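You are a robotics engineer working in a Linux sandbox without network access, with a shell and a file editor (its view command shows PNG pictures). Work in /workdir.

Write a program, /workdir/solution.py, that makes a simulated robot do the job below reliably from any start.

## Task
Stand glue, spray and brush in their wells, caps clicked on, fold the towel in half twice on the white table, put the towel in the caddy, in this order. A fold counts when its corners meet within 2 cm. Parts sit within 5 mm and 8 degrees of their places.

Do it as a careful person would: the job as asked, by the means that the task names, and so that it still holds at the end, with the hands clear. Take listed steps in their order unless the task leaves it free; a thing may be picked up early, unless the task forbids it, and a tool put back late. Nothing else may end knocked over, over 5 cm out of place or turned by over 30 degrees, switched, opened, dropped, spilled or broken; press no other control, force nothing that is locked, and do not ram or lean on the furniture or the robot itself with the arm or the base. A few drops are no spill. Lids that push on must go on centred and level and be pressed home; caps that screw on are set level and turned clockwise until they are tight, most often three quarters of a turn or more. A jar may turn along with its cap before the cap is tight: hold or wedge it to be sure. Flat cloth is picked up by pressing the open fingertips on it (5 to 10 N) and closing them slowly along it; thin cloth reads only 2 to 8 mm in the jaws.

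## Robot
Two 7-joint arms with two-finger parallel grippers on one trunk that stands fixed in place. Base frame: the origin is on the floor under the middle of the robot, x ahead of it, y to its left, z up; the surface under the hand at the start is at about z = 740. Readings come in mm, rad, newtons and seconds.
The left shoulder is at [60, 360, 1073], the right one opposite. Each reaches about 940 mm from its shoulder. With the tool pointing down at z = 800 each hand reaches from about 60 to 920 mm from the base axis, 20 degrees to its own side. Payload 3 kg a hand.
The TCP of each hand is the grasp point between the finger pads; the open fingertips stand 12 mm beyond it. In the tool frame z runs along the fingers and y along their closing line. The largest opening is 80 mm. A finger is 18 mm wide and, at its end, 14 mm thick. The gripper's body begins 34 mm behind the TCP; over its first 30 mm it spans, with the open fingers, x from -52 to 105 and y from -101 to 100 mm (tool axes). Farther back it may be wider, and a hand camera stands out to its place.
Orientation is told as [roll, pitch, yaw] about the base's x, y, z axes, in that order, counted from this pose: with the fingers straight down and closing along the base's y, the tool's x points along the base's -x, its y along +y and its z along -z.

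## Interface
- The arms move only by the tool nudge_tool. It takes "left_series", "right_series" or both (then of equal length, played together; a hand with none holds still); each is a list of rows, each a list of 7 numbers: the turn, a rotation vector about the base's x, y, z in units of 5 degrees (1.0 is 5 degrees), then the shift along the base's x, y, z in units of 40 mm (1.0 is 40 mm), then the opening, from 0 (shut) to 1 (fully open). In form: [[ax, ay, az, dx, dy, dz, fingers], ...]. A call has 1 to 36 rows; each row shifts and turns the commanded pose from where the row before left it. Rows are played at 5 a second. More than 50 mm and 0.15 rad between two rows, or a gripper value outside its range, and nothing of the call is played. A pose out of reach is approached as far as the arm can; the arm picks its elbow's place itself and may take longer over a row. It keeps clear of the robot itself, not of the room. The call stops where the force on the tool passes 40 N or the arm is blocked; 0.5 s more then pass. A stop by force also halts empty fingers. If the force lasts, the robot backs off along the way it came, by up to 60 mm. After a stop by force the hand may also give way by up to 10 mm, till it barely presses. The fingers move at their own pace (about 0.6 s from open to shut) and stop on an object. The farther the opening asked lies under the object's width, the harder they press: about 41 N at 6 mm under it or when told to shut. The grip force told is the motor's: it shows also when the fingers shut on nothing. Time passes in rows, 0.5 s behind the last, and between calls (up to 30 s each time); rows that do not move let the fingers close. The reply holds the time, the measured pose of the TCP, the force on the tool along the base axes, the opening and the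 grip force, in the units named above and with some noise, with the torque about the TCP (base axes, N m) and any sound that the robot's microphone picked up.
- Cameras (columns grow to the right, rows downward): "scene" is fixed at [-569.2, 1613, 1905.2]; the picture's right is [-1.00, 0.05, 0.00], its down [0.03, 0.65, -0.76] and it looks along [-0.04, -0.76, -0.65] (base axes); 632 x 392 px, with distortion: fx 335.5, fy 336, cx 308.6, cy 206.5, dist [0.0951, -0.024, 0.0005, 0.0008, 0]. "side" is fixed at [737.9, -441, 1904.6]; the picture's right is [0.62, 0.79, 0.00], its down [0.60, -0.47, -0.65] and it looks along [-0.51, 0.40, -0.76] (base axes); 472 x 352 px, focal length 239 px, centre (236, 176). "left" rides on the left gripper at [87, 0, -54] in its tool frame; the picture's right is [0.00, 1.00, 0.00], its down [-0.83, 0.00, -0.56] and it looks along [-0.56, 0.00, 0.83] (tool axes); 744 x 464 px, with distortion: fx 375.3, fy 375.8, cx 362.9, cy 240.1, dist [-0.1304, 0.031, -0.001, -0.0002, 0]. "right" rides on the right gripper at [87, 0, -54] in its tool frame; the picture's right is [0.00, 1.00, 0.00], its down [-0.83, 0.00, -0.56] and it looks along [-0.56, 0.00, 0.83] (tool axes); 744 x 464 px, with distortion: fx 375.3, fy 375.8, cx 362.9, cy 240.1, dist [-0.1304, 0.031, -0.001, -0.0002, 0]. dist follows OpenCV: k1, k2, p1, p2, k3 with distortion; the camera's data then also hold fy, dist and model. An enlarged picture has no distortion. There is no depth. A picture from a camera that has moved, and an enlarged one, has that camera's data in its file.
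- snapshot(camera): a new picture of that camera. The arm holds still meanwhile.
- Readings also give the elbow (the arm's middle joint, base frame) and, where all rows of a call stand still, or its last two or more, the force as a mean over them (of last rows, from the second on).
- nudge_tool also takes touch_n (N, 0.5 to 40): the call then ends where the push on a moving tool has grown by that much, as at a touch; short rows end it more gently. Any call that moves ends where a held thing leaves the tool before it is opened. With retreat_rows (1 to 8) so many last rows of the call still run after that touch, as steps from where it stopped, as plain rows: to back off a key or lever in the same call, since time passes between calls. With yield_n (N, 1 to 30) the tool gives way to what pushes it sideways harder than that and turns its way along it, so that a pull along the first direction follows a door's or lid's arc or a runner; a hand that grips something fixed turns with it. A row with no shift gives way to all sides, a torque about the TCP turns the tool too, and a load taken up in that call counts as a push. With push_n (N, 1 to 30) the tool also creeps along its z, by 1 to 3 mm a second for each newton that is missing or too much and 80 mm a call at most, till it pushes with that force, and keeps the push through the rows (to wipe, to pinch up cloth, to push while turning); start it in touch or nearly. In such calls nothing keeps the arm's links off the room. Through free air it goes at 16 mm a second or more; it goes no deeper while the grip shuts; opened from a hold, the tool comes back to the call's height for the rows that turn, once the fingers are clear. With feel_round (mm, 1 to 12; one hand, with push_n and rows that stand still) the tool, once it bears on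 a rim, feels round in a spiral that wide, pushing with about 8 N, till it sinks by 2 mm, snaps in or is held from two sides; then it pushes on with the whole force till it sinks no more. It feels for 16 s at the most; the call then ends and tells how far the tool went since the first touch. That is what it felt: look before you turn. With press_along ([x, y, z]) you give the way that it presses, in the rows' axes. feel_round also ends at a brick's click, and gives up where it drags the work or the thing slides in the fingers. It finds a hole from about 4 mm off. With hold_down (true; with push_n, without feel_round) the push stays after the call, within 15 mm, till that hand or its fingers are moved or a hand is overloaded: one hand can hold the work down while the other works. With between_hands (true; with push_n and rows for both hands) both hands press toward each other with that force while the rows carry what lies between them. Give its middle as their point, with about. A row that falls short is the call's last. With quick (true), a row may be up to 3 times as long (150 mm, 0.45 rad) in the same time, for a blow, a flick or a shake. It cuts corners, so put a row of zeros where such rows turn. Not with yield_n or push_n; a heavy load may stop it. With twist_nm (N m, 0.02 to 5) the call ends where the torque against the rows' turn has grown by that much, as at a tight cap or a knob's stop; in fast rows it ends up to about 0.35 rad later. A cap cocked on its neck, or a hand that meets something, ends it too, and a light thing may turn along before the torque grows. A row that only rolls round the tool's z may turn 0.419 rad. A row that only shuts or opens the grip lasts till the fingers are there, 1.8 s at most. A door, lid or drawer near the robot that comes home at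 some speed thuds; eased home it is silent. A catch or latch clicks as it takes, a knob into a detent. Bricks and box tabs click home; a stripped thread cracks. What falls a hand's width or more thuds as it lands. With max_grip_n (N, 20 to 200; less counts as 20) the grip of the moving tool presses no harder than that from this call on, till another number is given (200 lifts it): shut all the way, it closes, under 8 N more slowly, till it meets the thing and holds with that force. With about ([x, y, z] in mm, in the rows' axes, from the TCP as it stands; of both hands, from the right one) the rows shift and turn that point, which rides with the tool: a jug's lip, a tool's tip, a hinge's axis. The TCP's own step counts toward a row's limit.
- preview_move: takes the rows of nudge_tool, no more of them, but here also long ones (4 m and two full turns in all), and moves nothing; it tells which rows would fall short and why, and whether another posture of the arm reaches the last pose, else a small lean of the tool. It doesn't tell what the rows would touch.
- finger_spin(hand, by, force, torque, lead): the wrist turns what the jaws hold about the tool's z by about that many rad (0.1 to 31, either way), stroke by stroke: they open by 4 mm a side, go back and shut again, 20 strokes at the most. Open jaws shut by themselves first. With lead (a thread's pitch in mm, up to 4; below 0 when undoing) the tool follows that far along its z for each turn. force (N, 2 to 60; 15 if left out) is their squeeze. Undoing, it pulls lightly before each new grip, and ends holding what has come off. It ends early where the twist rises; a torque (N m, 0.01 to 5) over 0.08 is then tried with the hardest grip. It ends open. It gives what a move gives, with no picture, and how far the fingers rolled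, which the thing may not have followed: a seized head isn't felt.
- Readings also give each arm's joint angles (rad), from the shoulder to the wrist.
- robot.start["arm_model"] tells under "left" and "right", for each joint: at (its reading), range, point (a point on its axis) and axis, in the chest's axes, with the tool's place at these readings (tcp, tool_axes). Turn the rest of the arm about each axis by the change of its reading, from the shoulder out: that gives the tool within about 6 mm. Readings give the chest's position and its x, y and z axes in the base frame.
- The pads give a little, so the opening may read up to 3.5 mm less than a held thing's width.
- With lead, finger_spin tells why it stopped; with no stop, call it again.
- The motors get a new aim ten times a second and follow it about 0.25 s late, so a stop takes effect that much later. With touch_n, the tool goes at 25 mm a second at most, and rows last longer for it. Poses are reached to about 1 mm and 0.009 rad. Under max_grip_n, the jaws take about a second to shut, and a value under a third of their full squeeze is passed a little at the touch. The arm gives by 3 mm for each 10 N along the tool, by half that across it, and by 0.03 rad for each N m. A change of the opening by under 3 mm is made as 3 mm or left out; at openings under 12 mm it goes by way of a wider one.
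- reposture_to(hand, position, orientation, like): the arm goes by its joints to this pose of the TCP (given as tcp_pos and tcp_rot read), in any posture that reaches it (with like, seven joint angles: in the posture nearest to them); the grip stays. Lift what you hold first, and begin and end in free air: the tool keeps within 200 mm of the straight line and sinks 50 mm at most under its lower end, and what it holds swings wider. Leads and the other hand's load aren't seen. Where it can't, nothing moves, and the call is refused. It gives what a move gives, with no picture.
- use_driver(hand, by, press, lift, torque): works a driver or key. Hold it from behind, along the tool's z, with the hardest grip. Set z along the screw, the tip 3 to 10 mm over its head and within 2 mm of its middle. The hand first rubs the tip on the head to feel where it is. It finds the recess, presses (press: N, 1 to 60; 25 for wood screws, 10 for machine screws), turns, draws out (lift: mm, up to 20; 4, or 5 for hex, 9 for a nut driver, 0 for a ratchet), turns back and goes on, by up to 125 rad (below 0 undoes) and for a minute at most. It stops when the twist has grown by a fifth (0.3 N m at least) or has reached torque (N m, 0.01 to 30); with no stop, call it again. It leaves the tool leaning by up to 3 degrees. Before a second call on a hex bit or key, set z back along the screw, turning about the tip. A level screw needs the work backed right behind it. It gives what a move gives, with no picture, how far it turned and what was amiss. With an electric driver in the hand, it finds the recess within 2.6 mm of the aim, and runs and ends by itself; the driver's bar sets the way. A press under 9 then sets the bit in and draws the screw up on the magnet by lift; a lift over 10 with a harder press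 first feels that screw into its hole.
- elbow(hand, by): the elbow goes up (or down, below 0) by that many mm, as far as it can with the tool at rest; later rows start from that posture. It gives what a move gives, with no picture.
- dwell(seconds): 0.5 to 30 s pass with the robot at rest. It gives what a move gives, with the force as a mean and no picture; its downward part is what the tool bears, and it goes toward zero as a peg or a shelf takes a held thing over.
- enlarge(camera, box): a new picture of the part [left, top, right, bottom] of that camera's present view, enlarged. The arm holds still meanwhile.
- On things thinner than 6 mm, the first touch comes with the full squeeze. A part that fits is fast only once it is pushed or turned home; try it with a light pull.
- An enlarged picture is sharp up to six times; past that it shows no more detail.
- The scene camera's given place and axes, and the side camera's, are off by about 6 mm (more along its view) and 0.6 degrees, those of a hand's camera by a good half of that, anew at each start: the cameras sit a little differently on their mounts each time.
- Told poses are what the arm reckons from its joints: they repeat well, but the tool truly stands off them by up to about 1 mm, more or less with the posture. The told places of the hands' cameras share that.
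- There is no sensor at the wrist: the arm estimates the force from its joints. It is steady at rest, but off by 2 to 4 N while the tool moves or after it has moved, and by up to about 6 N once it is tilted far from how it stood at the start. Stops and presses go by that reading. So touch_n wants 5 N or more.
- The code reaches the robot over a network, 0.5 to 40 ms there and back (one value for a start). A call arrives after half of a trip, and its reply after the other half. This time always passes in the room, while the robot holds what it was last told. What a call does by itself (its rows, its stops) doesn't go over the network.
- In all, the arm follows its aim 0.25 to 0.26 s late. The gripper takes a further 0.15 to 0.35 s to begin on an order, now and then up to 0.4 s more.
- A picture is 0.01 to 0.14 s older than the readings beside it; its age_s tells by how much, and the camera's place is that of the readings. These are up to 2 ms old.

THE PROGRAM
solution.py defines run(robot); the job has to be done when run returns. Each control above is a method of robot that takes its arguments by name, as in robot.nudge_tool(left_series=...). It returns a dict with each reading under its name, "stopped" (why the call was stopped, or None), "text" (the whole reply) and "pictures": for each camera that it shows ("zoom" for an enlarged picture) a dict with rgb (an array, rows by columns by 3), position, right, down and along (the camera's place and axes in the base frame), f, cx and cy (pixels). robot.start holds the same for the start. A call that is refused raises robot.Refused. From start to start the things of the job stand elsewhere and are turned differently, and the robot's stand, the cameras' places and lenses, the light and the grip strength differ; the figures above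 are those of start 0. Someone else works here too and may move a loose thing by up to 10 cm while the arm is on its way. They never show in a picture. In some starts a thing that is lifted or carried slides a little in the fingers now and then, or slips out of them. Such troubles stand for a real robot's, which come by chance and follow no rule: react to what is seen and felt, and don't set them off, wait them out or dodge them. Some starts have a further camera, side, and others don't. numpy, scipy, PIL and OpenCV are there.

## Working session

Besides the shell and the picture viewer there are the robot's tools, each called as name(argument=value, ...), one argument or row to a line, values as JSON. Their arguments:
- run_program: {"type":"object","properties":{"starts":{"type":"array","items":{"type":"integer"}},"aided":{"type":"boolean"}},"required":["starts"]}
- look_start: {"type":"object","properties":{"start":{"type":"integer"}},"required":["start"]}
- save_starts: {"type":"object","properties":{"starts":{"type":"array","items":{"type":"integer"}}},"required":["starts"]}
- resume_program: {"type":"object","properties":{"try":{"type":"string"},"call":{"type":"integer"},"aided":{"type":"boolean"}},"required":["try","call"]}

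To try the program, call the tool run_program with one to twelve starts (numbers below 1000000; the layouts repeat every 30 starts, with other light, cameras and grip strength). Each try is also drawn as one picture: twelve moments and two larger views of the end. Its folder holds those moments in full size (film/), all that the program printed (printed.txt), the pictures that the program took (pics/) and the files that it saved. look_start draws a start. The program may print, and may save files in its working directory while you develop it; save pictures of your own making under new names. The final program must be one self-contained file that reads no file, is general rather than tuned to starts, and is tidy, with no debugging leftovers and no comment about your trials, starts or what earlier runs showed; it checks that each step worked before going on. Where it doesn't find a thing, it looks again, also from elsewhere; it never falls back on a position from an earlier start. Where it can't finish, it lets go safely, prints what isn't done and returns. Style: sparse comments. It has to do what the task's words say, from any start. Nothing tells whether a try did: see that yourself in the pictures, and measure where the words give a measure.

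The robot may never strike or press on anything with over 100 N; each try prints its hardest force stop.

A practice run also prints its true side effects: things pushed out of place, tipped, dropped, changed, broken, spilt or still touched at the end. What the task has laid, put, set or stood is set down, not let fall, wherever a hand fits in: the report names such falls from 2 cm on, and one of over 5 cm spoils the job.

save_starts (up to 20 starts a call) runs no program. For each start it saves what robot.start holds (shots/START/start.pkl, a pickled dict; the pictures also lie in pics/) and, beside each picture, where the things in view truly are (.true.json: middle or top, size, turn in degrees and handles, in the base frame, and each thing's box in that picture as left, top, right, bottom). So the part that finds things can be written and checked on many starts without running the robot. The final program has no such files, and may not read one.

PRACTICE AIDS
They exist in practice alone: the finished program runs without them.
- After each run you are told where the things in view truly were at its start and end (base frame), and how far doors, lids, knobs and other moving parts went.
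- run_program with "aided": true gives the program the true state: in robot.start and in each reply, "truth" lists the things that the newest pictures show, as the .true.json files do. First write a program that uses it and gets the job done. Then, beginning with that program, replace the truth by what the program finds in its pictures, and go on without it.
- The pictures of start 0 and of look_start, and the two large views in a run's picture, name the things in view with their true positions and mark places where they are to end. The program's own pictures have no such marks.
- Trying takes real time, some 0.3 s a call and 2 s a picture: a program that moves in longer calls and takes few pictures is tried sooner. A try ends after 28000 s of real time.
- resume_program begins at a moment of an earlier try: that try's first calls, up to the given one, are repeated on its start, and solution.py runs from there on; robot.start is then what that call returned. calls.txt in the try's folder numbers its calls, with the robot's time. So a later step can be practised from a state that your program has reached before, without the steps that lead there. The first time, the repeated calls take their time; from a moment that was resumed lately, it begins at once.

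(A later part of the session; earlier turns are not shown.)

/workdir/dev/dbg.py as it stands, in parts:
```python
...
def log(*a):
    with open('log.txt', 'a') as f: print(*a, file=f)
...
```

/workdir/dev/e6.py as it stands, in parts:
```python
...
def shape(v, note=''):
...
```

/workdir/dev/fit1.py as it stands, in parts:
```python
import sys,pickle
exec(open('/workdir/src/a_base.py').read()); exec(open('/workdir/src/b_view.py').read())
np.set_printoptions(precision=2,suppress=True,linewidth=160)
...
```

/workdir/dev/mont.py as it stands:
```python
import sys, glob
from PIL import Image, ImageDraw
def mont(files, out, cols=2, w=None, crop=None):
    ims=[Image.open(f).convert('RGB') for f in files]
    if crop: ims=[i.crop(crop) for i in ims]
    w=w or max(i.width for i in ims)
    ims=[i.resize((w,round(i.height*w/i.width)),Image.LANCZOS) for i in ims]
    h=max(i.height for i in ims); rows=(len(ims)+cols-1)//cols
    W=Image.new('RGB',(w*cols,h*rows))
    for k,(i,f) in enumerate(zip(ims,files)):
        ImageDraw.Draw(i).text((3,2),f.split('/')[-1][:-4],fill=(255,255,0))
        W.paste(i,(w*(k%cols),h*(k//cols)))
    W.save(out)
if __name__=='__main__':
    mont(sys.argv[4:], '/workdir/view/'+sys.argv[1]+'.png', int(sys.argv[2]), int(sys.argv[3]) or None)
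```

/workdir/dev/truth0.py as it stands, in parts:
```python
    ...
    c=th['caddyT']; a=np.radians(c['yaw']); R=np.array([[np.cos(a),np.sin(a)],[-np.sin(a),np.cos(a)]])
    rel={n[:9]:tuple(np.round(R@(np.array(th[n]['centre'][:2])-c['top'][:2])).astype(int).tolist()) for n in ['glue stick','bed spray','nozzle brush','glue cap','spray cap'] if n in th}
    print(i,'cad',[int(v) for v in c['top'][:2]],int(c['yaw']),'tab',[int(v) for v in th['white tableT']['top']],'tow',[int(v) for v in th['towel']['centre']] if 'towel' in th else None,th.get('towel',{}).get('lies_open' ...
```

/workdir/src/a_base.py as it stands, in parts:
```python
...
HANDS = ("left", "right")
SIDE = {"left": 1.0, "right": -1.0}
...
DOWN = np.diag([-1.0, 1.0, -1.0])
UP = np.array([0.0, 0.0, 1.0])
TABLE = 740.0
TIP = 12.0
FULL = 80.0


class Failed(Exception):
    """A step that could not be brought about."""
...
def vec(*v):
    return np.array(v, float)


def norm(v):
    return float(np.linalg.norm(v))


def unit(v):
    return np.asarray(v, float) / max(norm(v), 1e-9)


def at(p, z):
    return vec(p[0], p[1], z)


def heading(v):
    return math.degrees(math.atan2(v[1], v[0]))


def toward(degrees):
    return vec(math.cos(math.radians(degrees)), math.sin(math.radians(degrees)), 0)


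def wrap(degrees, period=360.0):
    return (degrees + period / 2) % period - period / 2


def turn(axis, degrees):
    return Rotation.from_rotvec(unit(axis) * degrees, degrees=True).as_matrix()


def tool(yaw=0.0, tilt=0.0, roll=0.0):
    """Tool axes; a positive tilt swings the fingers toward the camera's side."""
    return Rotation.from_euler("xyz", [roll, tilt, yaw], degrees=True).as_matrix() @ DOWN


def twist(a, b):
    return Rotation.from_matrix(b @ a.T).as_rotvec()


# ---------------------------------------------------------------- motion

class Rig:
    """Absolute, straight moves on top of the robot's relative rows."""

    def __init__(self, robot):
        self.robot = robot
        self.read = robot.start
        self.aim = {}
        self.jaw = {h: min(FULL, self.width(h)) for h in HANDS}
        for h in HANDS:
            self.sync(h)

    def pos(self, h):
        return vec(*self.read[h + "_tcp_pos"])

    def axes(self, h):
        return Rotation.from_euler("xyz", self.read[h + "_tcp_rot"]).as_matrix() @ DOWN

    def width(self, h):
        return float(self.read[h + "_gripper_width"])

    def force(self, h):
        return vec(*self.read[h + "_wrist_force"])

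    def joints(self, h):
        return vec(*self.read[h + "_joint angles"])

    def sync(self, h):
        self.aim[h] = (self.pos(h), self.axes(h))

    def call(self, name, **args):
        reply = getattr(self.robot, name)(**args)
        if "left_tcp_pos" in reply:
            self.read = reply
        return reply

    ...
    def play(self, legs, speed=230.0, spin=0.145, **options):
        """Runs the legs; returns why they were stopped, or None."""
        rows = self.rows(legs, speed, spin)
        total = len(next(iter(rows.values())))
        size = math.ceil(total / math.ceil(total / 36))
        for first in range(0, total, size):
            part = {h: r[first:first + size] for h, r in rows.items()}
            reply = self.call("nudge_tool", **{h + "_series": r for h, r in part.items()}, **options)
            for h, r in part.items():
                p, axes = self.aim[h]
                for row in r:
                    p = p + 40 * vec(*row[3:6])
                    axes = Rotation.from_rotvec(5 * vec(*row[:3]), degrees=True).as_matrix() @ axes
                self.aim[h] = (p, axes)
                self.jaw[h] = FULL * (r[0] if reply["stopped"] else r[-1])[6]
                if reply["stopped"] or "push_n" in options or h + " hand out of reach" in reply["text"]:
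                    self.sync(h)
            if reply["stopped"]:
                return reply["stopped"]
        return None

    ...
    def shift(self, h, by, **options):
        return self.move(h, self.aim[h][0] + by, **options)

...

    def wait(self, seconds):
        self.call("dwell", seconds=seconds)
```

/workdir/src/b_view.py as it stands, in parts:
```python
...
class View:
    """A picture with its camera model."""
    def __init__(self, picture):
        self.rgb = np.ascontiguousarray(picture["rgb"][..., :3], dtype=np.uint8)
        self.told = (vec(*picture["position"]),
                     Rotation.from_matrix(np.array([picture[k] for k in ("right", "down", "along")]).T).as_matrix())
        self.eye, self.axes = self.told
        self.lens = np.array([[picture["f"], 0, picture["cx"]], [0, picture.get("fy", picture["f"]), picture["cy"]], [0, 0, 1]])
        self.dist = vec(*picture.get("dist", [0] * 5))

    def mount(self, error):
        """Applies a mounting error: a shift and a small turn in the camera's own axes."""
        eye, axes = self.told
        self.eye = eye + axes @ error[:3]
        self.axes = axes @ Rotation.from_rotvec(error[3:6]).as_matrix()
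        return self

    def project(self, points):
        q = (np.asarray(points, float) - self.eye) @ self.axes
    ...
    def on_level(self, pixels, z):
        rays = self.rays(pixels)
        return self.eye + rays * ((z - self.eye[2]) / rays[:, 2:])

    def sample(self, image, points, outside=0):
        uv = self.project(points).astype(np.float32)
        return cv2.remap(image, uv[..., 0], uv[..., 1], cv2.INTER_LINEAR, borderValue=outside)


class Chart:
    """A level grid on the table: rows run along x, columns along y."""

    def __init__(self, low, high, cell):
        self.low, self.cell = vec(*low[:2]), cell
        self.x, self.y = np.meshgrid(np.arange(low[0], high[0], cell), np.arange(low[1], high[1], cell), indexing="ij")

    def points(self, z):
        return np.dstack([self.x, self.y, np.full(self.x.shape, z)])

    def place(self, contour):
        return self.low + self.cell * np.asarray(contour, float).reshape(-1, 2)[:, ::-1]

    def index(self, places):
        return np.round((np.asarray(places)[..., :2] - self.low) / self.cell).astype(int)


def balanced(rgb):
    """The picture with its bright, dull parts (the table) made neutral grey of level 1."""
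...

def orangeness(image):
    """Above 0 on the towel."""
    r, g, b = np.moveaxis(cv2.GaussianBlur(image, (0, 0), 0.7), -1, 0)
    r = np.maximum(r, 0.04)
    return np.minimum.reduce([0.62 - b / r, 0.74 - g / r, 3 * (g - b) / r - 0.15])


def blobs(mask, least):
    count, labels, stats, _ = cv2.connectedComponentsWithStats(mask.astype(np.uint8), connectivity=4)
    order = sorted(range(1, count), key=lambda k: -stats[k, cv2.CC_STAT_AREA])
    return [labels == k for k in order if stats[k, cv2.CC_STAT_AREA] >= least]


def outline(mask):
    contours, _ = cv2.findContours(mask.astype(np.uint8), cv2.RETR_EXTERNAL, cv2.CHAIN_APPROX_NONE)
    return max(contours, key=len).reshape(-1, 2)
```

```bash
cd /workdir && grep -v "snapshot" $(ls -d runs/* | tail -1)/log.txt | cut -c1-420 | sed 's/nudge_tool //'
```

```text
#3 w0.7 t1.7 | R [420.4, -349.9, 1049.8] r[0, 0, 0] F[2.6, 2.8, -0.6] w80.1 g0
#4 w0.7 t3.2 | L [522.3, 178.5, 960.0] r[0, 30, 0] F[-2.4, -1.0, 0.3] w80.1 g0
#6 w0.7 t4.6 | L [411.6, 179.4, 946.0] r[0, 0, 0] F[1.4, -1.6, 0.4] w80.1 g0
#8 w1.2 t7.4 | L [474.0, 241.5, 946.1] r[0, 0, -90] F[-0.3, -1.1, -0.5] w80.1 g0
calib 522 0.25 [478.19 128.93   5.83] [  3.23   2.66  -5.76  -7.13 -10.61  20.01]
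#10 w1.8 t11.3 | L [429.9, 267.7, 805.0] r[0, 0, 0] F[-0.6, -1.6, 2.6] w0.0 g0 !! stopped in row 14 (left hand): the force on the tool passed its limit at 42 N (the readings are from after the stop); the commanded pose is now the measured one
#11 w1.0 t12.6 | L [429.9, 267.7, 804.4] r[-1, 0, 0] F[-0.6, -1.5, 3.0] w0.0 g0 !! stopped in row 4 (left hand): the force on the tool changed by as much as was asked; the commanded pose now lies on the row's line, as far along as the tool got
#12 dwell w1.1 t13.7 | L [430.1, 267.7, 805.3] r[0, 0, 0] F[-0.3, -1.4, 4.3] w0.0 g0 | R [420.2, -349.7, 1050.2] r[0, 0, 0] F[1.9, -0.1, 0.5] w80.1 g0
#13 w0.7 t15.0 | L [428.1, 268.4, 900.2] r[0, 0, 0] F[0.3, -1.5, 0.7] w0.0 g0
#14 w0.9 t16.9 | L [477.1, 138.9, 767.1] r[1, 0, 0] F[0.8, -1.8, -0.6] w0.0 g0
#15 w1.4 t19.2 | L [477.6, 139.7, 756.3] r[1, 0, 0] F[0.5, -0.9, -0.3] w0.0 g0 !! stopped in row 9 (left hand): the force on the tool changed by as much as was asked; the commanded pose now lies on the row's line, as far along as the tool got
#16 dwell w1.4 t20.3 | L [477.7, 139.6, 756.3] r[1, 0, 0] F[0.5, -1.1, -0.7] w0.0 g0 | R [420.2, -349.7, 1050.2] r[0, 0, 0] F[2.1, 0.1, -2.0] w80.1 g0
#17 w0.9 t21.6 | L [476.4, 138.3, 899.8] r[1, 0, 0] F[0.5, -1.2, 0.2] w0.0 g0
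#18 w0.9 t23.8 | L [455.0, 342.6, 763.1] r[0, 0, 0] F[-0.4, -1.7, -0.2] w0.0 g0
#19 w1.0 t26.2 | L [455.7, 342.5, 752.4] r[0, 0, 0] F[-0.4, -2.4, 0.1] w0.0 g0 !! stopped in row 10 (left hand): the force on the tool changed by as much as was asked; the commanded pose now lies on the row's line, as far along as the tool got
#20 dwell w0.7 t27.3 | L [455.7, 342.5, 752.3] r[0, 0, 0] F[-0.4, -2.3, 0.2] w0.0 g0 | R [420.1, -349.8, 1050.2] r[0, 0, 0] F[2.3, 0.7, -0.7] w80.1 g0
#21 w0.6 t28.6 | L [456.4, 342.4, 900.0] r[0, 0, 0] F[0.2, -0.9, -1.1] w0.0 g0
#22 w0.7 t30.0 | L [534.3, 190.1, 879.8] r[0, 0, 0] F[0.6, -0.6, -0.5] w50.4 g0
   TRUE glue stick [535.0, 191.0, 786.0] tilt 0 yaw 7.0 | caddy [480.0, 129.0, 744.0] 7.0
#24 w0.7 t31.4 | L [535.0, 189.7, 798.7] r[0, 0, 0] F[0.8, -2.2, -0.5] w50.4 g0
#25 w1.6 t33.4 | L [534.4, 190.0, 799.0] r[0, 0, 0] F[1.0, -1.8, -1.0] w25.2 g41
   TRUE glue stick [534.0, 190.0, 786.0] tilt 1 yaw 7.0 | caddy [480.0, 129.0, 744.0] 7.0
#27 w2.1 t36.2 | L [394.3, 264.2, 831.1] r[0, 0, 0] F[0.1, -1.0, -0.3] w25.2 g41
   TRUE glue stick [394.0, 264.0, 818.0] tilt 1 yaw 7.0 | caddy [480.0, 129.0, 744.0] 7.0
offset (0, 0)
#29 w0.6 t37.0 | L [394.2, 264.3, 831.0] r[0, 0, 0] F[-0.2, -0.8, -0.5] w25.2 g41
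#30 w1.4 t38.4 | L [394.0, 263.7, 825.8] r[0, 0, 0] F[-0.2, -1.1, 0.0] w25.2 g41 !! stopped in row 4 (left hand): the force on the tool changed by as much as was asked; the commanded pose now lies on the row's line, as far along as the tool got
#32 w0.7 t39.1 | L [394.9, 265.2, 831.2] r[0, 0, 0] F[0.0, 0.3, -1.4] w25.2 g40
offset (1, 0)
#33 w0.6 t39.9 | L [395.8, 265.0, 831.1] r[0, 0, 0] F[-0.5, -0.4, -1.5] w25.2 g40
#34 w1.2 t41.2 | L [396.3, 264.6, 826.7] r[0, 0, 0] F[0.6, -1.7, 0.5] w24.9 g41 !! stopped in row 4 (left hand): the force on the tool changed by as much as was asked; the commanded pose now lies on the row's line, as far along as the tool got
#36 w0.7 t42.0 | L [394.0, 263.9, 830.9] r[0, 0, 0] F[0.4, -0.4, -1.0] w24.9 g41
offset (-1, 0)
#37 w0.8 t42.8 | L [392.4, 264.1, 830.7] r[0, 0, 0] F[0.4, -0.8, -1.2] w24.9 g41
#38 w1.4 t44.3 | L [392.9, 263.6, 824.6] r[0, 0, 0] F[-0.2, -3.9, 0.1] w24.9 g41 !! stopped in row 5 (left hand): the force on the tool changed by as much as was asked; the commanded pose now lies on the row's line, as far along as the tool got
#40 w0.8 t45.2 | L [391.9, 264.8, 831.0] r[0, 0, 0] F[0.2, -1.5, -0.8] w24.9 g41
offset (0, 1)
#41 w0.6 t45.9 | L [392.8, 265.6, 831.8] r[0, 0, 0] F[0.7, -1.5, -0.8] w24.9 g41
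#42 w1.2 t47.3 | L [393.4, 265.4, 826.6] r[0, 0, 0] F[-0.1, -0.3, 1.6] w24.9 g41 !! stopped in row 4 (left hand): the force on the tool changed by as much as was asked; the commanded pose now lies on the row's line, as far along as the tool got
#44 w0.7 t48.1 | L [393.3, 265.6, 830.2] r[0, 0, 0] F[0.0, -1.0, 0.4] w24.9 g41
offset (0, -1)
#45 w0.6 t48.8 | L [394.5, 263.5, 830.1] r[0, 0, 0] F[-0.1, -0.7, 0.0] w24.9 g41
#46 w1.6 t50.6 | L [393.4, 263.0, 816.5] r[0, 0, 0] F[-1.1, -1.4, -0.4] w24.9 g42
#48 w0.9 t51.5 | L [393.8, 263.2, 831.2] r[0, 0, 0] F[0.0, -0.5, -1.4] w24.9 g41
offset (2, 0)
#49 w0.6 t52.3 | L [395.7, 264.2, 831.0] r[0, 0, 0] F[0.1, -0.8, -1.2] w24.9 g40
#50 w1.4 t53.6 | L [396.1, 263.8, 826.6] r[0, 0, 0] F[-0.2, -0.7, -0.1] w24.9 g41 !! stopped in row 4 (left hand): the force on the tool changed by as much as was asked; the commanded pose now lies on the row's line, as far along as the tool got
#52 w0.6 t54.4 | L [396.0, 264.7, 830.6] r[0, 0, 0] F[0.0, -0.6, -0.5] w24.9 g41
offset (0, -2)
#53 w0.6 t55.1 | L [394.2, 263.2, 831.5] r[0, 0, 0] F[0.1, -0.7, -0.6] w24.9 g41
#54 w1.5 t56.9 | L [393.3, 262.7, 817.6] r[0, 0, 0] F[-0.3, -0.8, -0.2] w24.9 g41
#56 w0.9 t57.9 | L [393.6, 263.1, 831.1] r[0, 0, 0] F[1.3, -1.5, -1.6] w24.9 g42
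#57 w0.9 t58.6 | L [396.3, 265.6, 828.8] r[0, 0, 0] F[-0.6, -2.3, -0.9] w24.9 g41
#58 w8.5 t66.2 | L [391.8, 266.4, 799.3] r[-4, -1, -1] F[0.6, -3.2, -1.7] w24.9 g41 !! the left tool went since the first touch: [-4.6, 0.9, -27.2] / stopped in row 10 (left hand): it sank and bears again, or is held from two sides; the commanded pose is now the measured one
   TRUE glue stick [392.0, 265.0, 787.0] tilt 4 yaw 7.0 | caddy [479.0, 130.0, 744.0] 7.0
```

```bash
cd /workdir && d=$(ls -d runs/* | tail -1); cd $d/pics; ls *left.png | tr '\n' ' '; f=($(ls *left.png)); python3 /workdir/dev/mont.py a 2 744 ${f[4]} ${f[5]} ${f[6]} ${f[-1]}
```

```text
000_left.png 005_left.png 007_left.png 010_left.png 027_left.png 031_left.png 033_left.png 037_left.png 041_left.png 046_left.png 051_left.png 055_left.png 060_left.png 064_left.png 070_left.png 
```

View /workdir/view/a.png

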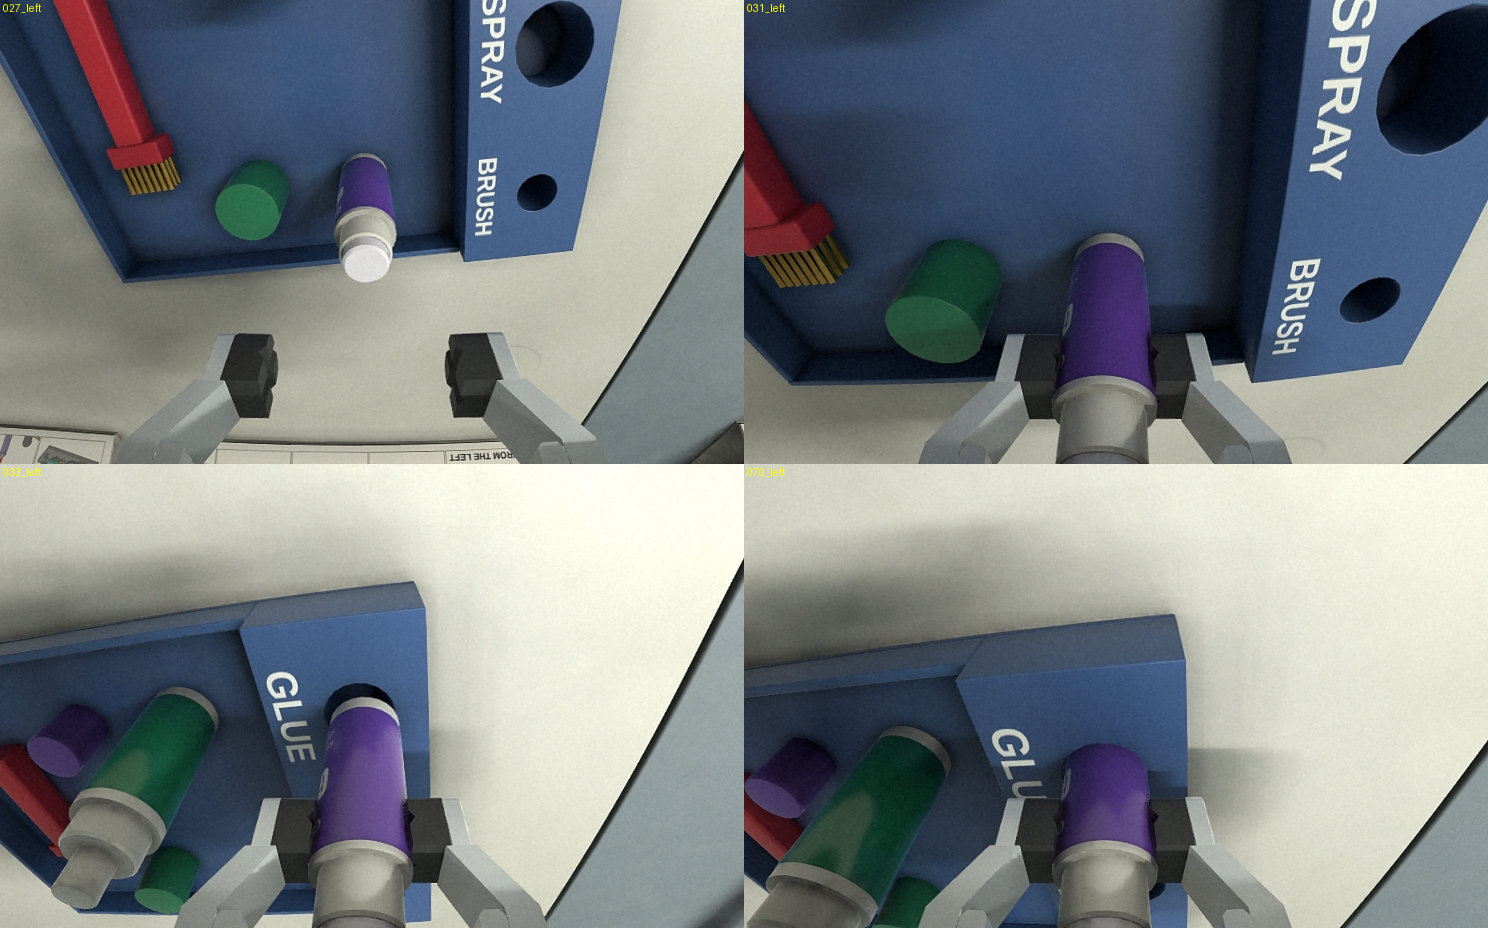

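```bash
cd /workdir && python3 - <<'EOF'
s=open('src/a_base.py').read()
s=s.replace('''FULL = 80.0
''','''FULL = 80.0
LENS = np.array([87.0, 0.0, -54.0])
''')
s=s.replace('''def twist(a, b):
    return Rotation.from_matrix(b @ a.T).as_rotvec()
''','''def twist(a, b):
    return Rotation.from_matrix(b @ a.T).as_rotvec()


def spun(rotvec):
    return Rotation.from_rotvec(rotvec).as_matrix()


def shoulder(h):
    return vec(60, 360 * SIDE[h], 1073)


def angles(h, p, axes):
    """Yaw, tilt and roll of a tool, the yaw counted within the range of that hand's wrist."""
    roll, tilt, yaw = Rotation.from_matrix(axes @ DOWN).as_euler("xyz", degrees=True)
    middle = heading(p - shoulder(h)) - 45 * SIDE[h]
    return vec(middle + wrap(yaw - middle), tilt, roll)


def sweep(h, start, end):
    """Poses that lead from one pose to another the way round that the wrist allows."""
    a, b = angles(h, *start), angles(h, *end)
    count = max(1, math.ceil(max(abs(b - a)) / 40))
    return [(start[0] + f * (end[0] - start[0]), tool(*(a + f * (b - a)))) for f in np.linspace(0, 1, count + 1)[1:]]


def climb(score, start, steps, rounds):
    """Pattern search for the best score; the steps are halved after each round."""
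    best, top = vec(*start), score(vec(*start))
    for moves in (np.diag(steps) / 2 ** k for k in range(rounds)):
        for _ in range(12):
            value, trial = max(((score(best + m), best + m) for m in (*moves, *-moves)), key=lambda t: t[0])
            if value <= top:
                break
            top, best = value, trial
    return best, top
''')
s=s.replace('''        self.jaw = {h: min(FULL, self.width(h)) for h in HANDS}
''','''        self.jaw = {h: min(FULL, self.width(h)) for h in HANDS}
        self.mount = {h: np.zeros(6) for h in HANDS}
''')
s=s.replace('''    def wait(self, seconds):
        self.call("dwell", seconds=seconds)
''','''    def wait(self, seconds):
        self.call("dwell", seconds=seconds)

    def reaches(self, h, poses):
        rows, last = [], self.aim[h]
        for pose in poses:
            rows.append([*map(float, np.degrees(twist(last[1], pose[1])) / 5), *map(float, (pose[0] - last[0]) / 40), 1.0])
            last = pose
        try:
            return "every row is in reach" in self.call("preview_move", **{h + "_series": rows})["text"]
        except self.robot.Refused:
            return False

    def route(self, h, start, end, height):
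        """Up to a height, across and down."""
        over = [(at(p, max(p[2], height)), axes) for p, axes in (start, end)]
        poses = [over[0], *sweep(h, *over), end]
        return [b for a, b in zip([start, *poses], poses) if norm(a[0] - b[0]) + norm(twist(a[1], b[1])) > 1e-4] or [end]

    def travel(self, h, p, axes, jaw=None, height=910.0, **options):
        legs = [{h: pose} for pose in self.route(h, self.aim[h], (p, axes), height)]
        legs[min(1, len(legs) - 1)][h] += (jaw,)
        stop = self.play(legs, **options)
        if stop:
            self.shift(h, 30 * UP, speed=60)
            raise Failed(f"the {h} hand was stopped on its way: {stop}")

    def park(self, h):
        self.travel(h, vec(330, 560 * SIDE[h], 1020), tool(), FULL)

    def look(self, h):
        view = View(self.call("snapshot", camera=h)["pictures"][h]).mount(self.mount[h])
        view.mask_fingers(self.pos(h), self.axes(h), self.width(h))
        return view
''')
open('src/a_base.py','w').write(s)

s=open('src/b_view.py').read()
s=s.replace('''        self.dist = vec(*picture.get("dist", [0] * 5))
''','''        self.dist = vec(*picture.get("dist", [0] * 5))
        self.open = np.ones(self.rgb.shape[:2], bool)
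        self.image = balanced(self.rgb)
        self.tones = tones(self.image)

    def mask_fingers(self, p, axes, opening):
        gap = max(opening / 2 - 2.5, 0)
        (left, v), (right, _) = self.project(p + np.array([[11, -gap, 13], [11, gap, 13]]) @ axes.T).astype(int)
        self.open[max(v - 4, 0):, :left + 1] = self.open[max(v - 4, 0):, right:] = False
''')
s=s.replace('''        return cv2.remap(image, uv[..., 0], uv[..., 1], cv2.INTER_LINEAR, borderValue=outside)
''','''        return cv2.remap(image, uv[..., 0], uv[..., 1], cv2.INTER_LINEAR, borderValue=outside)

    def edges(self, pixels, normals, reach, hidden=None, rising=False):
        """The sharpest edge near each pixel along its normal, and whether there is one."""
        steps = np.arange(-reach - 2, reach + 2.01, 0.25)
        grid = (pixels[:, None] + normals[:, None] * steps[:, None]).astype(np.float32)
        profile = cv2.remap(np.sqrt(self.image), grid[..., 0], grid[..., 1], cv2.INTER_CUBIC)
        slope = 4 * ndimage.gaussian_filter1d(profile, 3, axis=1, order=1)[:, 8:-8]
        sharp = slope.sum(2) / 3 ** 0.5 if rising else np.linalg.norm(slope, axis=2)
        best = sharp.argmax(1)
        clear = (self.open if hidden is None else self.open & ~hidden).astype(np.uint8)
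        seen = cv2.remap(clear, grid[..., 0], grid[..., 1], cv2.INTER_NEAREST).all(1)
        found = seen & (best > 0) & (best < sharp.shape[1] - 1) & (sharp.max(1) > 0.025)
        return pixels + normals * steps[8:-8][best][:, None], found, seen
''')
a=s.index('def orangeness'); b=s.index('def blobs')
s=s[:a]+'''def tones(image):
    """Masks of the colours that matter."""
    r, g, b = np.moveaxis(cv2.GaussianBlur(image, (0, 0), 0.7), -1, 0) + 0.01
    top, low = np.maximum.reduce([r, g, b]), np.minimum.reduce([r, g, b])
    return {
        "blue": (b > 1.45 * r) & (b > 1.2 * g) & (g > 1.1 * r),
        "purple": (r > 1.06 * g) & (b > 1.35 * g) & (b > 1.1 * r),
        "green": (g > 1.5 * r) & (g > 0.95 * b),
        "red": (r > 1.9 * g) & (r > 1.6 * b) & (g < 1.2 * b),
        "yellow": (g > 1.35 * b) & (g > 0.7 * r) & (g < 1.05 * r),
        "orange": (b < 0.62 * r) & (g < 0.74 * r) & (g - b > 0.05 * r),
        "white": (low > 0.72 * top) & (top > 0.3),
    }


'''+s[b:]
open('src/b_view.py','w').write(s)
EOF
cat > src/c_things.py <<'EOF'


# ---------------------------------------------------------------- the caddy

FLOOR, RIM, BLOCK = 744.0, 762.0, 772.0
WELLS = {"glue": (-70.0, 143.0, 13.5), "spray": (0.0, 143.0, 17.0), "brush": (70.0, 143.0, 10.4)}


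def caddy_edges():
    """Points on the caddy's upper edges, their dark-to-bright normals, and which belong to wells."""
    rays = np.array([toward(a) for a in range(0, 360, 9)])
    points = [vec(x, y, BLOCK) + r * rays for x, y, r in WELLS.values()]
    normals = [rays] * 3
    sides = [((-100, 170, BLOCK), (100, 170, BLOCK), 90, 30), ((-100, -110, RIM), (100, -110, RIM), -90, 20)]
    for x, out in ((110, 0), (-110, 180)):
        sides += [((x, 112, BLOCK), (x, 164, BLOCK), out, 10), ((x, -100, RIM), (x, 90, RIM), out, 20)]
    for a, b, out, count in sides:
        points.append(np.linspace(a, b, count))
        normals.append(np.tile(toward(out), (count, 1)))
    points = np.vstack(points)
    return points, np.vstack(normals), np.arange(len(points)) < 3 * len(rays)


class Caddy:
    """The caddy at x, y (the middle of its tray) and yaw; a fourth value lifts it."""

    POINTS, NORMALS, IN_WELL = caddy_edges()

    def __init__(self, pose):
        self.pose = vec(*pose[:3])
        self.origin, self.axes = vec(pose[0], pose[1], pose[3] if len(pose) > 3 else 0), turn(UP, pose[2])
        self.points, self.normals = self.place(self.POINTS), self.NORMALS @ self.axes.T

    def place(self, local):
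        return np.asarray(local, float) @ self.axes.T + self.origin

    def well(self, name):
        return self.place((*WELLS[name][:2], FLOOR))

    def level(self, points, margin=0.0):
        """Height of the caddy or the table under the points."""
        x, y, _ = np.moveaxis((points - self.origin) @ self.axes, -1, 0)
        inside = (abs(x) < 110 + margin) & (abs(y - 30) < 140 + margin)
        return np.select([~inside, y > 106 - margin, np.maximum(abs(x), abs(y)) > 104 - margin], [TABLE, BLOCK, RIM], FLOOR)

    def contrast(self, view, light, gap):
        rise = [view.sample(light, (self.points + d * self.normals)[None], np.nan)[0] for d in (-gap, gap)]
        return float(np.nan_to_num(np.clip(rise[1] - rise[0], -0.2, 0.7)).mean())

    def snapped(self, view):
        """The pose nearby that suits this picture best, as a first guess for its edges."""
        light = np.where(view.open, np.log(view.image.mean(2) + 0.05), np.nan).astype(np.float32)
        pose = vec(*self.pose, 0)
        for gap, steps in ((8, (4, 4, 2, 4)), (4, (2, 2, 1, 4)), (1.5, (1, 1, 0.5, 2))):
            pose, value = climb(lambda q: Caddy(q).contrast(view, light, gap), pose, steps, 2)
        return Caddy(pose), value

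    def observe(self, view, reach, hidden=None):
        pixels = view.project(self.points)
        along = view.project(self.points + np.cross(UP, self.normals)) - pixels
        normals = along[:, ::-1] * (1, -1) / (np.linalg.norm(along, axis=1, keepdims=True) + 1e-9)
        normals *= np.sign(np.sum(normals * (view.project(self.points + self.normals) - pixels), 1))[:, None]
        edges, found, seen = view.edges(pixels, normals, reach, hidden, rising=True)
        skyline = self.IN_WELL | (np.sum((view.eye - self.points) * self.normals, 1) < 0)
        return edges, normals, found & skyline, seen & skyline

    def misfit(self, view, observed):
        edges, normals, found, _ = observed
        return np.sum((view.project(self.points) - edges) * normals, 1)[found]

    def refined(self, view, hidden=None):
        """The caddy as this picture has it, or None if it isn't about here."""
        caddy = self.snapped(view)[0] if hidden is None else self
        for reach in (5, 3, 2):
            observed = caddy.observe(view, reach, hidden)
            fit = least_squares(lambda q: np.r_[Caddy(q).misfit(view, observed), 0.05 * (q - caddy.pose)], caddy.pose,
                                loss="cauchy", f_scale=0.2 * reach)
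            caddy = Caddy(fit.x)
        good = np.sum(abs(caddy.misfit(view, observed)) < 1.2)
        return caddy if good > max(25, 0.5 * observed[3].sum()) else None


def find_caddy(view):
    chart = Chart((100, -700), (950, 800), 2.0)
    blue = view.sample((view.tones["blue"] & view.open).astype(np.uint8), chart.points(RIM))
    for blob in blobs(cv2.morphologyEx(blue, cv2.MORPH_CLOSE, np.ones((5, 5))), 4000)[:2]:
        middle, _, angle = cv2.minAreaRect(chart.place(outline(blob)).astype(np.float32))
        guesses = [Caddy((*(middle - 30 * toward(yaw + 90)[:2]), yaw)) for yaw in angle + np.arange(0, 360, 90)]
        caddy, value = max((guess.snapped(view) for guess in guesses), key=lambda t: t[1])
        if value > 0.3:
            return caddy
    return None


def calibrate(views, caddy):
    """The mounting error of a hand's camera and the caddy's pose from several views of it, or None."""
    scale = vec(1, 1, 1, 0.001, 0.001, 0.001)
    guesses = [caddy.snapped(view)[0] for view in views]
    q = np.r_[guesses[0].pose, np.zeros(6)]
    for reach in (4, 3, 2, 2):
        observed = [guess.observe(view, reach) for guess, view in zip(guesses, views)]

        def misfit(z):
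            model = Caddy(z[:3])
            return np.concatenate([model.misfit(v.mount(z[3:] * scale), o) for v, o in zip(views, observed)] + [0.05 * z[3:]])

        q = least_squares(misfit, q, loss="soft_l1", f_scale=0.3).x
        errors = misfit(q)
        guesses = [Caddy(q[:3])] * len(views)
    if np.sum(abs(errors) < 1.0) < 0.65 * sum(o[3].sum() for o in observed):
        return None
    return q[3:] * scale, guesses[0]


# ---------------------------------------------------------------- loose things

def drum(radius, low, high):
    return np.array([at(radius * toward(a), z) for z in (low, high) for a in range(0, 360, 10)])


def slab(width, depth, low, high):
    return np.array(list(itertools.product((-width / 2, width / 2), (-depth / 2, depth / 2), (low, high))), float)


# Convex parts stacked along z from the foot; the longest one gives a thing its colour.
PARTS = {
    "glue": [("white", drum(13, 0, 4)), ("purple", drum(13, 4, 59)), ("white", drum(13, 59, 62)),
             ("white", drum(10.5, 62, 77)), ("white", drum(8.8, 77, 84))],
    "spray": [("white", drum(16.5, 0, 5)), ("green", drum(16.5, 5, 65)), ("white", drum(16.5, 65, 70)),
              ("white", drum(13.5, 70, 82)), ("white", drum(7, 82, 96))],
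    "brush": [("red", slab(14, 14, 0, 75)), ("red", slab(16, 30, 75, 87)), ("yellow", slab(12, 27, 87, 103))],
    "glue cap": [("purple", drum(13, 0, 27))],
    "spray cap": [("green", drum(16.5, 0, 32))],
}


class Thing:
    """A loose thing with its foot at p; the third of its axes runs up through it."""

    def __init__(self, name, p, axes=None):
        self.name, self.p, self.axes = name, p, np.eye(3) if axes is None else axes
        self.parts = PARTS[name]
        self.colour, body = max(self.parts, key=lambda part: np.ptp(part[1][:, 2]))
        self.radius, self.middle = body[:, 1].max(), body[:, 2].mean()
        self.height = self.parts[-1][1][:, 2].max()

    def place(self, local):
        return np.asarray(local, float) @ self.axes.T + self.p

    def lean(self):
        return math.degrees(math.acos(np.clip(self.axes[2, 2], -1, 1)))

    def moved(self, by, pivot):
        spin = spun(by[3:])
        return Thing(self.name, pivot + by[:3] + spin @ (self.p - pivot), spin @ self.axes)

    def hulls(self, view):
        """Colour, corners and their pixels for each part's outline, from the farthest part to the nearest."""
        eye = (view.eye - self.p) @ self.axes[:, 2]
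        hulls = []
        for colour, corners in sorted(self.parts, key=lambda part: -max(part[1][:, 2].min() - eye, eye - part[1][:, 2].max())):
            pixels = view.project(self.place(corners))
            keep = cv2.convexHull(pixels.astype(np.float32), returnPoints=False)[:, 0]
            hulls.append((colour, corners[keep], pixels[keep]))
        return hulls

    def paint(self, view, hulls=None):
        """Each pixel's part, counted from 1 in the order of the hulls."""
        canvas = np.zeros(view.open.shape, np.uint8)
        for k, (_, _, pixels) in enumerate(hulls or self.hulls(view)):
            cv2.fillConvexPoly(canvas, np.round(16 * pixels).astype(np.int32), k + 1, shift=4)
        return canvas

    def match(self, view, hidden):
        """How many pixels speak for this pose, less those against it, and how many could."""
        hulls = self.hulls(view)
        canvas = self.paint(view, hulls)
        u, v, w, h = cv2.boundingRect(canvas)
        box = np.s_[v:v + h, u:u + w]
        canvas = canvas[box] * (view.open[box] & ~hidden[box])
        score = most = 0.0
        for k, (colour, _, _) in enumerate(hulls):
            hits = view.tones[colour][box][canvas == k + 1]
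            gain, loss = {"white": (0.5, 0.7), "yellow": (1.0, 0.3)}.get(colour, (1.0, 1.0))
            score += gain * hits.sum() - loss * (~hits).sum()
            most += gain * hits.size
        return score, most

    def contour(self, view):
        """Own points, pixels and outward normals along the visible borders between colours."""
        hulls = self.hulls(view)
        canvas = self.paint(view, hulls)
        colours = np.array([""] + [hull[0] for hull in hulls])
        points, normals = [], []
        for k, (colour, corners, pixels) in enumerate(hulls):
            for a, b, pa, pb in zip(corners, np.roll(corners, -1, 0), pixels, np.roll(pixels, -1, 0)):
                count = max(1, round(norm(pb - pa) / 4))
                normal = unit((pb - pa)[::-1] * (1, -1))
                normal *= np.sign(normal @ (pa - pixels.mean(0)))
                for f in (np.arange(count) + 0.5) / count:
                    inner, outer = (np.round(pa + f * (pb - pa) + d * normal).astype(int)[::-1] for d in (-1.5, 2))
                    if all((0 <= i).all() and (i < canvas.shape).all() for i in (inner, outer)):
                        beside = canvas[tuple(outer)]
                        if canvas[tuple(inner)] == k + 1 and beside <= k and colours[beside] != colour:
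                            points.append(a + f * (b - a))
                            normals.append(normal)
        return np.reshape(points, (-1, 3)), np.reshape(normals, (-1, 2))

    def refined(self, view, moves, pivot, hidden=None):
        """The pose that fits the picture's edges; each of the moves is a likely shift and turn."""
        q = np.zeros(len(moves))
        for reach in (4, 3, 2):
            now = self.moved(q @ moves, pivot)
            points, normals = now.contour(view)
            if len(points) < 12:
                break
            edges, found, _ = view.edges(view.project(now.place(points)), normals, reach, hidden)

            def misfit(z):
                pixels = view.project(self.moved(z @ moves, pivot).place(points))
                return np.r_[np.sum((pixels - edges) * normals, 1)[found], 0.5 * z]

            q = least_squares(misfit, q, loss="soft_l1", f_scale=0.4).x
        return self.moved(q @ moves, pivot)


def agreement(thing, views, hidden):
    score, most = np.sum([thing.match(view, mask) for view, mask in zip(views, hidden)], 0)
    return score / max(most, 150)


def covered(view, things):
    mask = np.zeros(view.open.shape, np.uint8)
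    for thing in things:
        mask |= thing.paint(view)
    return cv2.dilate(mask, np.ones((5, 5))) > 0


def resting(name, caddy, q):
    """A thing whose coloured middle is over q: upright, or lying with its top toward q[2]."""
    thing = Thing(name, at(q, 0))
    ground = float(caddy.level(thing.p))
    if len(q) == 2:
        sunk = name in WELLS and any(norm(at(caddy.well(w), 0) - thing.p) < 6 for w in WELLS)
        return Thing(name, at(q, FLOOR if sunk else ground))
    along = toward(q[2])
    ground = TABLE if ground == TABLE else FLOOR
    return Thing(name, at(q, ground + thing.radius + 0.5 * (name == "brush")) - thing.middle * along,
                 np.column_stack([UP, np.cross(along, UP), along]))


def find_thing(name, views, caddy, others):
    """The resting pose that suits the views best, or None."""
    hidden = [covered(view, others) for view in views]
    model = Thing(name, np.zeros(3))

    def score(q):
        thing = resting(name, caddy, q)
        return sum(thing.match(view, mask)[0] for view, mask in zip(views, hidden))

    starts = []
    for view, mask in zip(views, hidden):
        for blob in blobs(view.tones[model.colour] & view.open & ~mask, 120)[:6]:
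            pixel = np.argwhere(blob).mean(0)[::-1]
            upright, flat = (view.on_level(pixel, FLOOR + z)[0, :2] for z in (model.middle, model.radius))
            if norm(flat - caddy.pose[:2]) < 450:
                starts.append(max(([*flat, a] for a in range(0, 360, 20)), key=score))
                starts += [upright] * (name != "brush")
    fits = [climb(score, q, (4, 4, 10)[:len(q)], 3) for q in sorted(starts, key=score)[-5:]]
    if not fits:
        return None
    q, _ = max(fits, key=lambda fit: fit[1] * (1.04 if len(fit[0]) == 2 else 1))
    thing = resting(name, caddy, q)
    return thing if agreement(thing, views, hidden) > 0.45 else None
EOF
cat > dev/lib.py <<'EOF'
import sys,pickle,json,glob,time
from PIL import Image
for f in ('a_base','b_view','c_things'): exec(open('/workdir/src/%s.py'%f).read())
np.set_printoptions(precision=2,suppress=True,linewidth=170)
def loadview(png, jaw=80, mount=None):
    d=json.load(open(png[:-4]+'.json')); d['rgb']=np.array(Image.open(png).convert('RGB'))
    v=View(d)
    x=np.array([[0,1,0],[-0.83,0,-0.56],[-0.56,0,0.83]]).T; x=x/np.linalg.norm(x,axis=0)
    R=v.axes@x.T; p=v.eye-R@LENS
    if mount is not None: v.mount(mount)
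    v.mask_fingers(p,R,jaw); v.tcp=(p,R)
    return v
def draw(v,things=(),caddy=None,k=2):
    im=cv2.resize(v.rgb,None,fx=k,fy=k,interpolation=cv2.INTER_CUBIC)
    for t in things:
        if t is None: continue
        pts,_=t.contour(v)
        for p in v.project(t.place(pts)): cv2.circle(im,(int((p[0]+.5)*k),int((p[1]+.5)*k)),1,(255,255,0),-1)
    if caddy:
        for p in v.project(caddy.points): cv2.circle(im,(int((p[0]+.5)*k),int((p[1]+.5)*k)),1,(0,255,0),-1)
    return im
EOF
cat runs/015_start0/pics/005_left.json; cat > dev/t1.py <<'EOF'
exec(open('/workdir/dev/lib.py').read())
vs=[loadview('/workdir/runs/015_start0/pics/%03d_left.png'%i) for i in (5,7,10)]
t=time.time(); c=find_caddy(vs[0]); print(c.pose,time.time()-t)
t=time.time(); e,c=calibrate(vs,c); print(c.pose,e*vec(1,1,1,1e3,1e3,1e3),time.time()-t)
for v in vs: print(c.refined(v).pose)
th=[]
for n in PARTS:
    t=time.time(); x=find_thing(n,vs[:2],c,th); th.append(x); print(n,x.place((0,0,x.height/2)),x.lean(),heading(x.axes[:,2]),agreement(x,vs[:2],[covered(v,th[:-1]) for v in vs[:2]]),time.time()-t)
M=np.eye(6)[:2]*5
for v in vs:
    print([x.refined(v,M,x.p).place((0,0,x.height/2))[:2] for x in th])
v=loadview('/workdir/runs/015_start0/pics/033_left.png',25,e); p,R=v.tcp
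x=Thing('glue',p-55*UP); mv=np.zeros((4,6)); mv[:3,:3]=(R*vec(5,1,5)).T; mv[3,3:]=R[:,1]*0.1
y=x.refined(v,mv,p); print(y.p,x.p,y.lean()); c2=c.refined(v,covered(v,[y,*th[1:]])); print(c2.pose,c2.well('glue'),c.well('glue'))
cv2.imwrite('/workdir/view/a.png',np.hstack([draw(vs[1],th,c)[:,250:1200],draw(v,[y,*th[1:]],c2)[:,:950]])[...,::-1])
EOF
python3 dev/t1.py
```

```text
{"position": [474.7, 179.0, 1049.5], "right": [-0.0025, 1.0, 0.0009], "down": [0.9975, 0.0024, 0.0706], "along": [0.0706, 0.001, -0.9975], "f": 375.3, "cx": 362.9, "cy": 240.1, "fy": 375.8, "dist": [-0.1304, 0.031, -0.001, -0.0002, 0], "model": "radial", "age_s": 0.119}[475.89 130.86   7.43] 0.17842435836791992
[478.31 128.94   6.05] [ 2.41  2.7  -5.87 -6.88 -7.9  16.84] 0.18544769287109375
[478.24 129.35   6.06]
[478.05 128.59   5.91]
[478.42 128.95   6.11]
glue [536.67 191.02 786.  ] 0.0 0.0 0.5797323135755259 0.195756196975708Traceback (most recent call last):
  File "/workdir/dev/t1.py", line 8, in <module>
    t=time.time(); x=find_thing(n,vs[:2],c,th); th.append(x); print(n,x.place((0,0,x.height/2)),x.lean(),heading(x.axes[:,2]),agreement(x,vs[:2],[covered(v,th[:-1]) for v in vs[:2]]),time.time()-t)
                                                                      ^^^^^^^
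AttributeError: 'NoneType' object has no attribute 'place'
```

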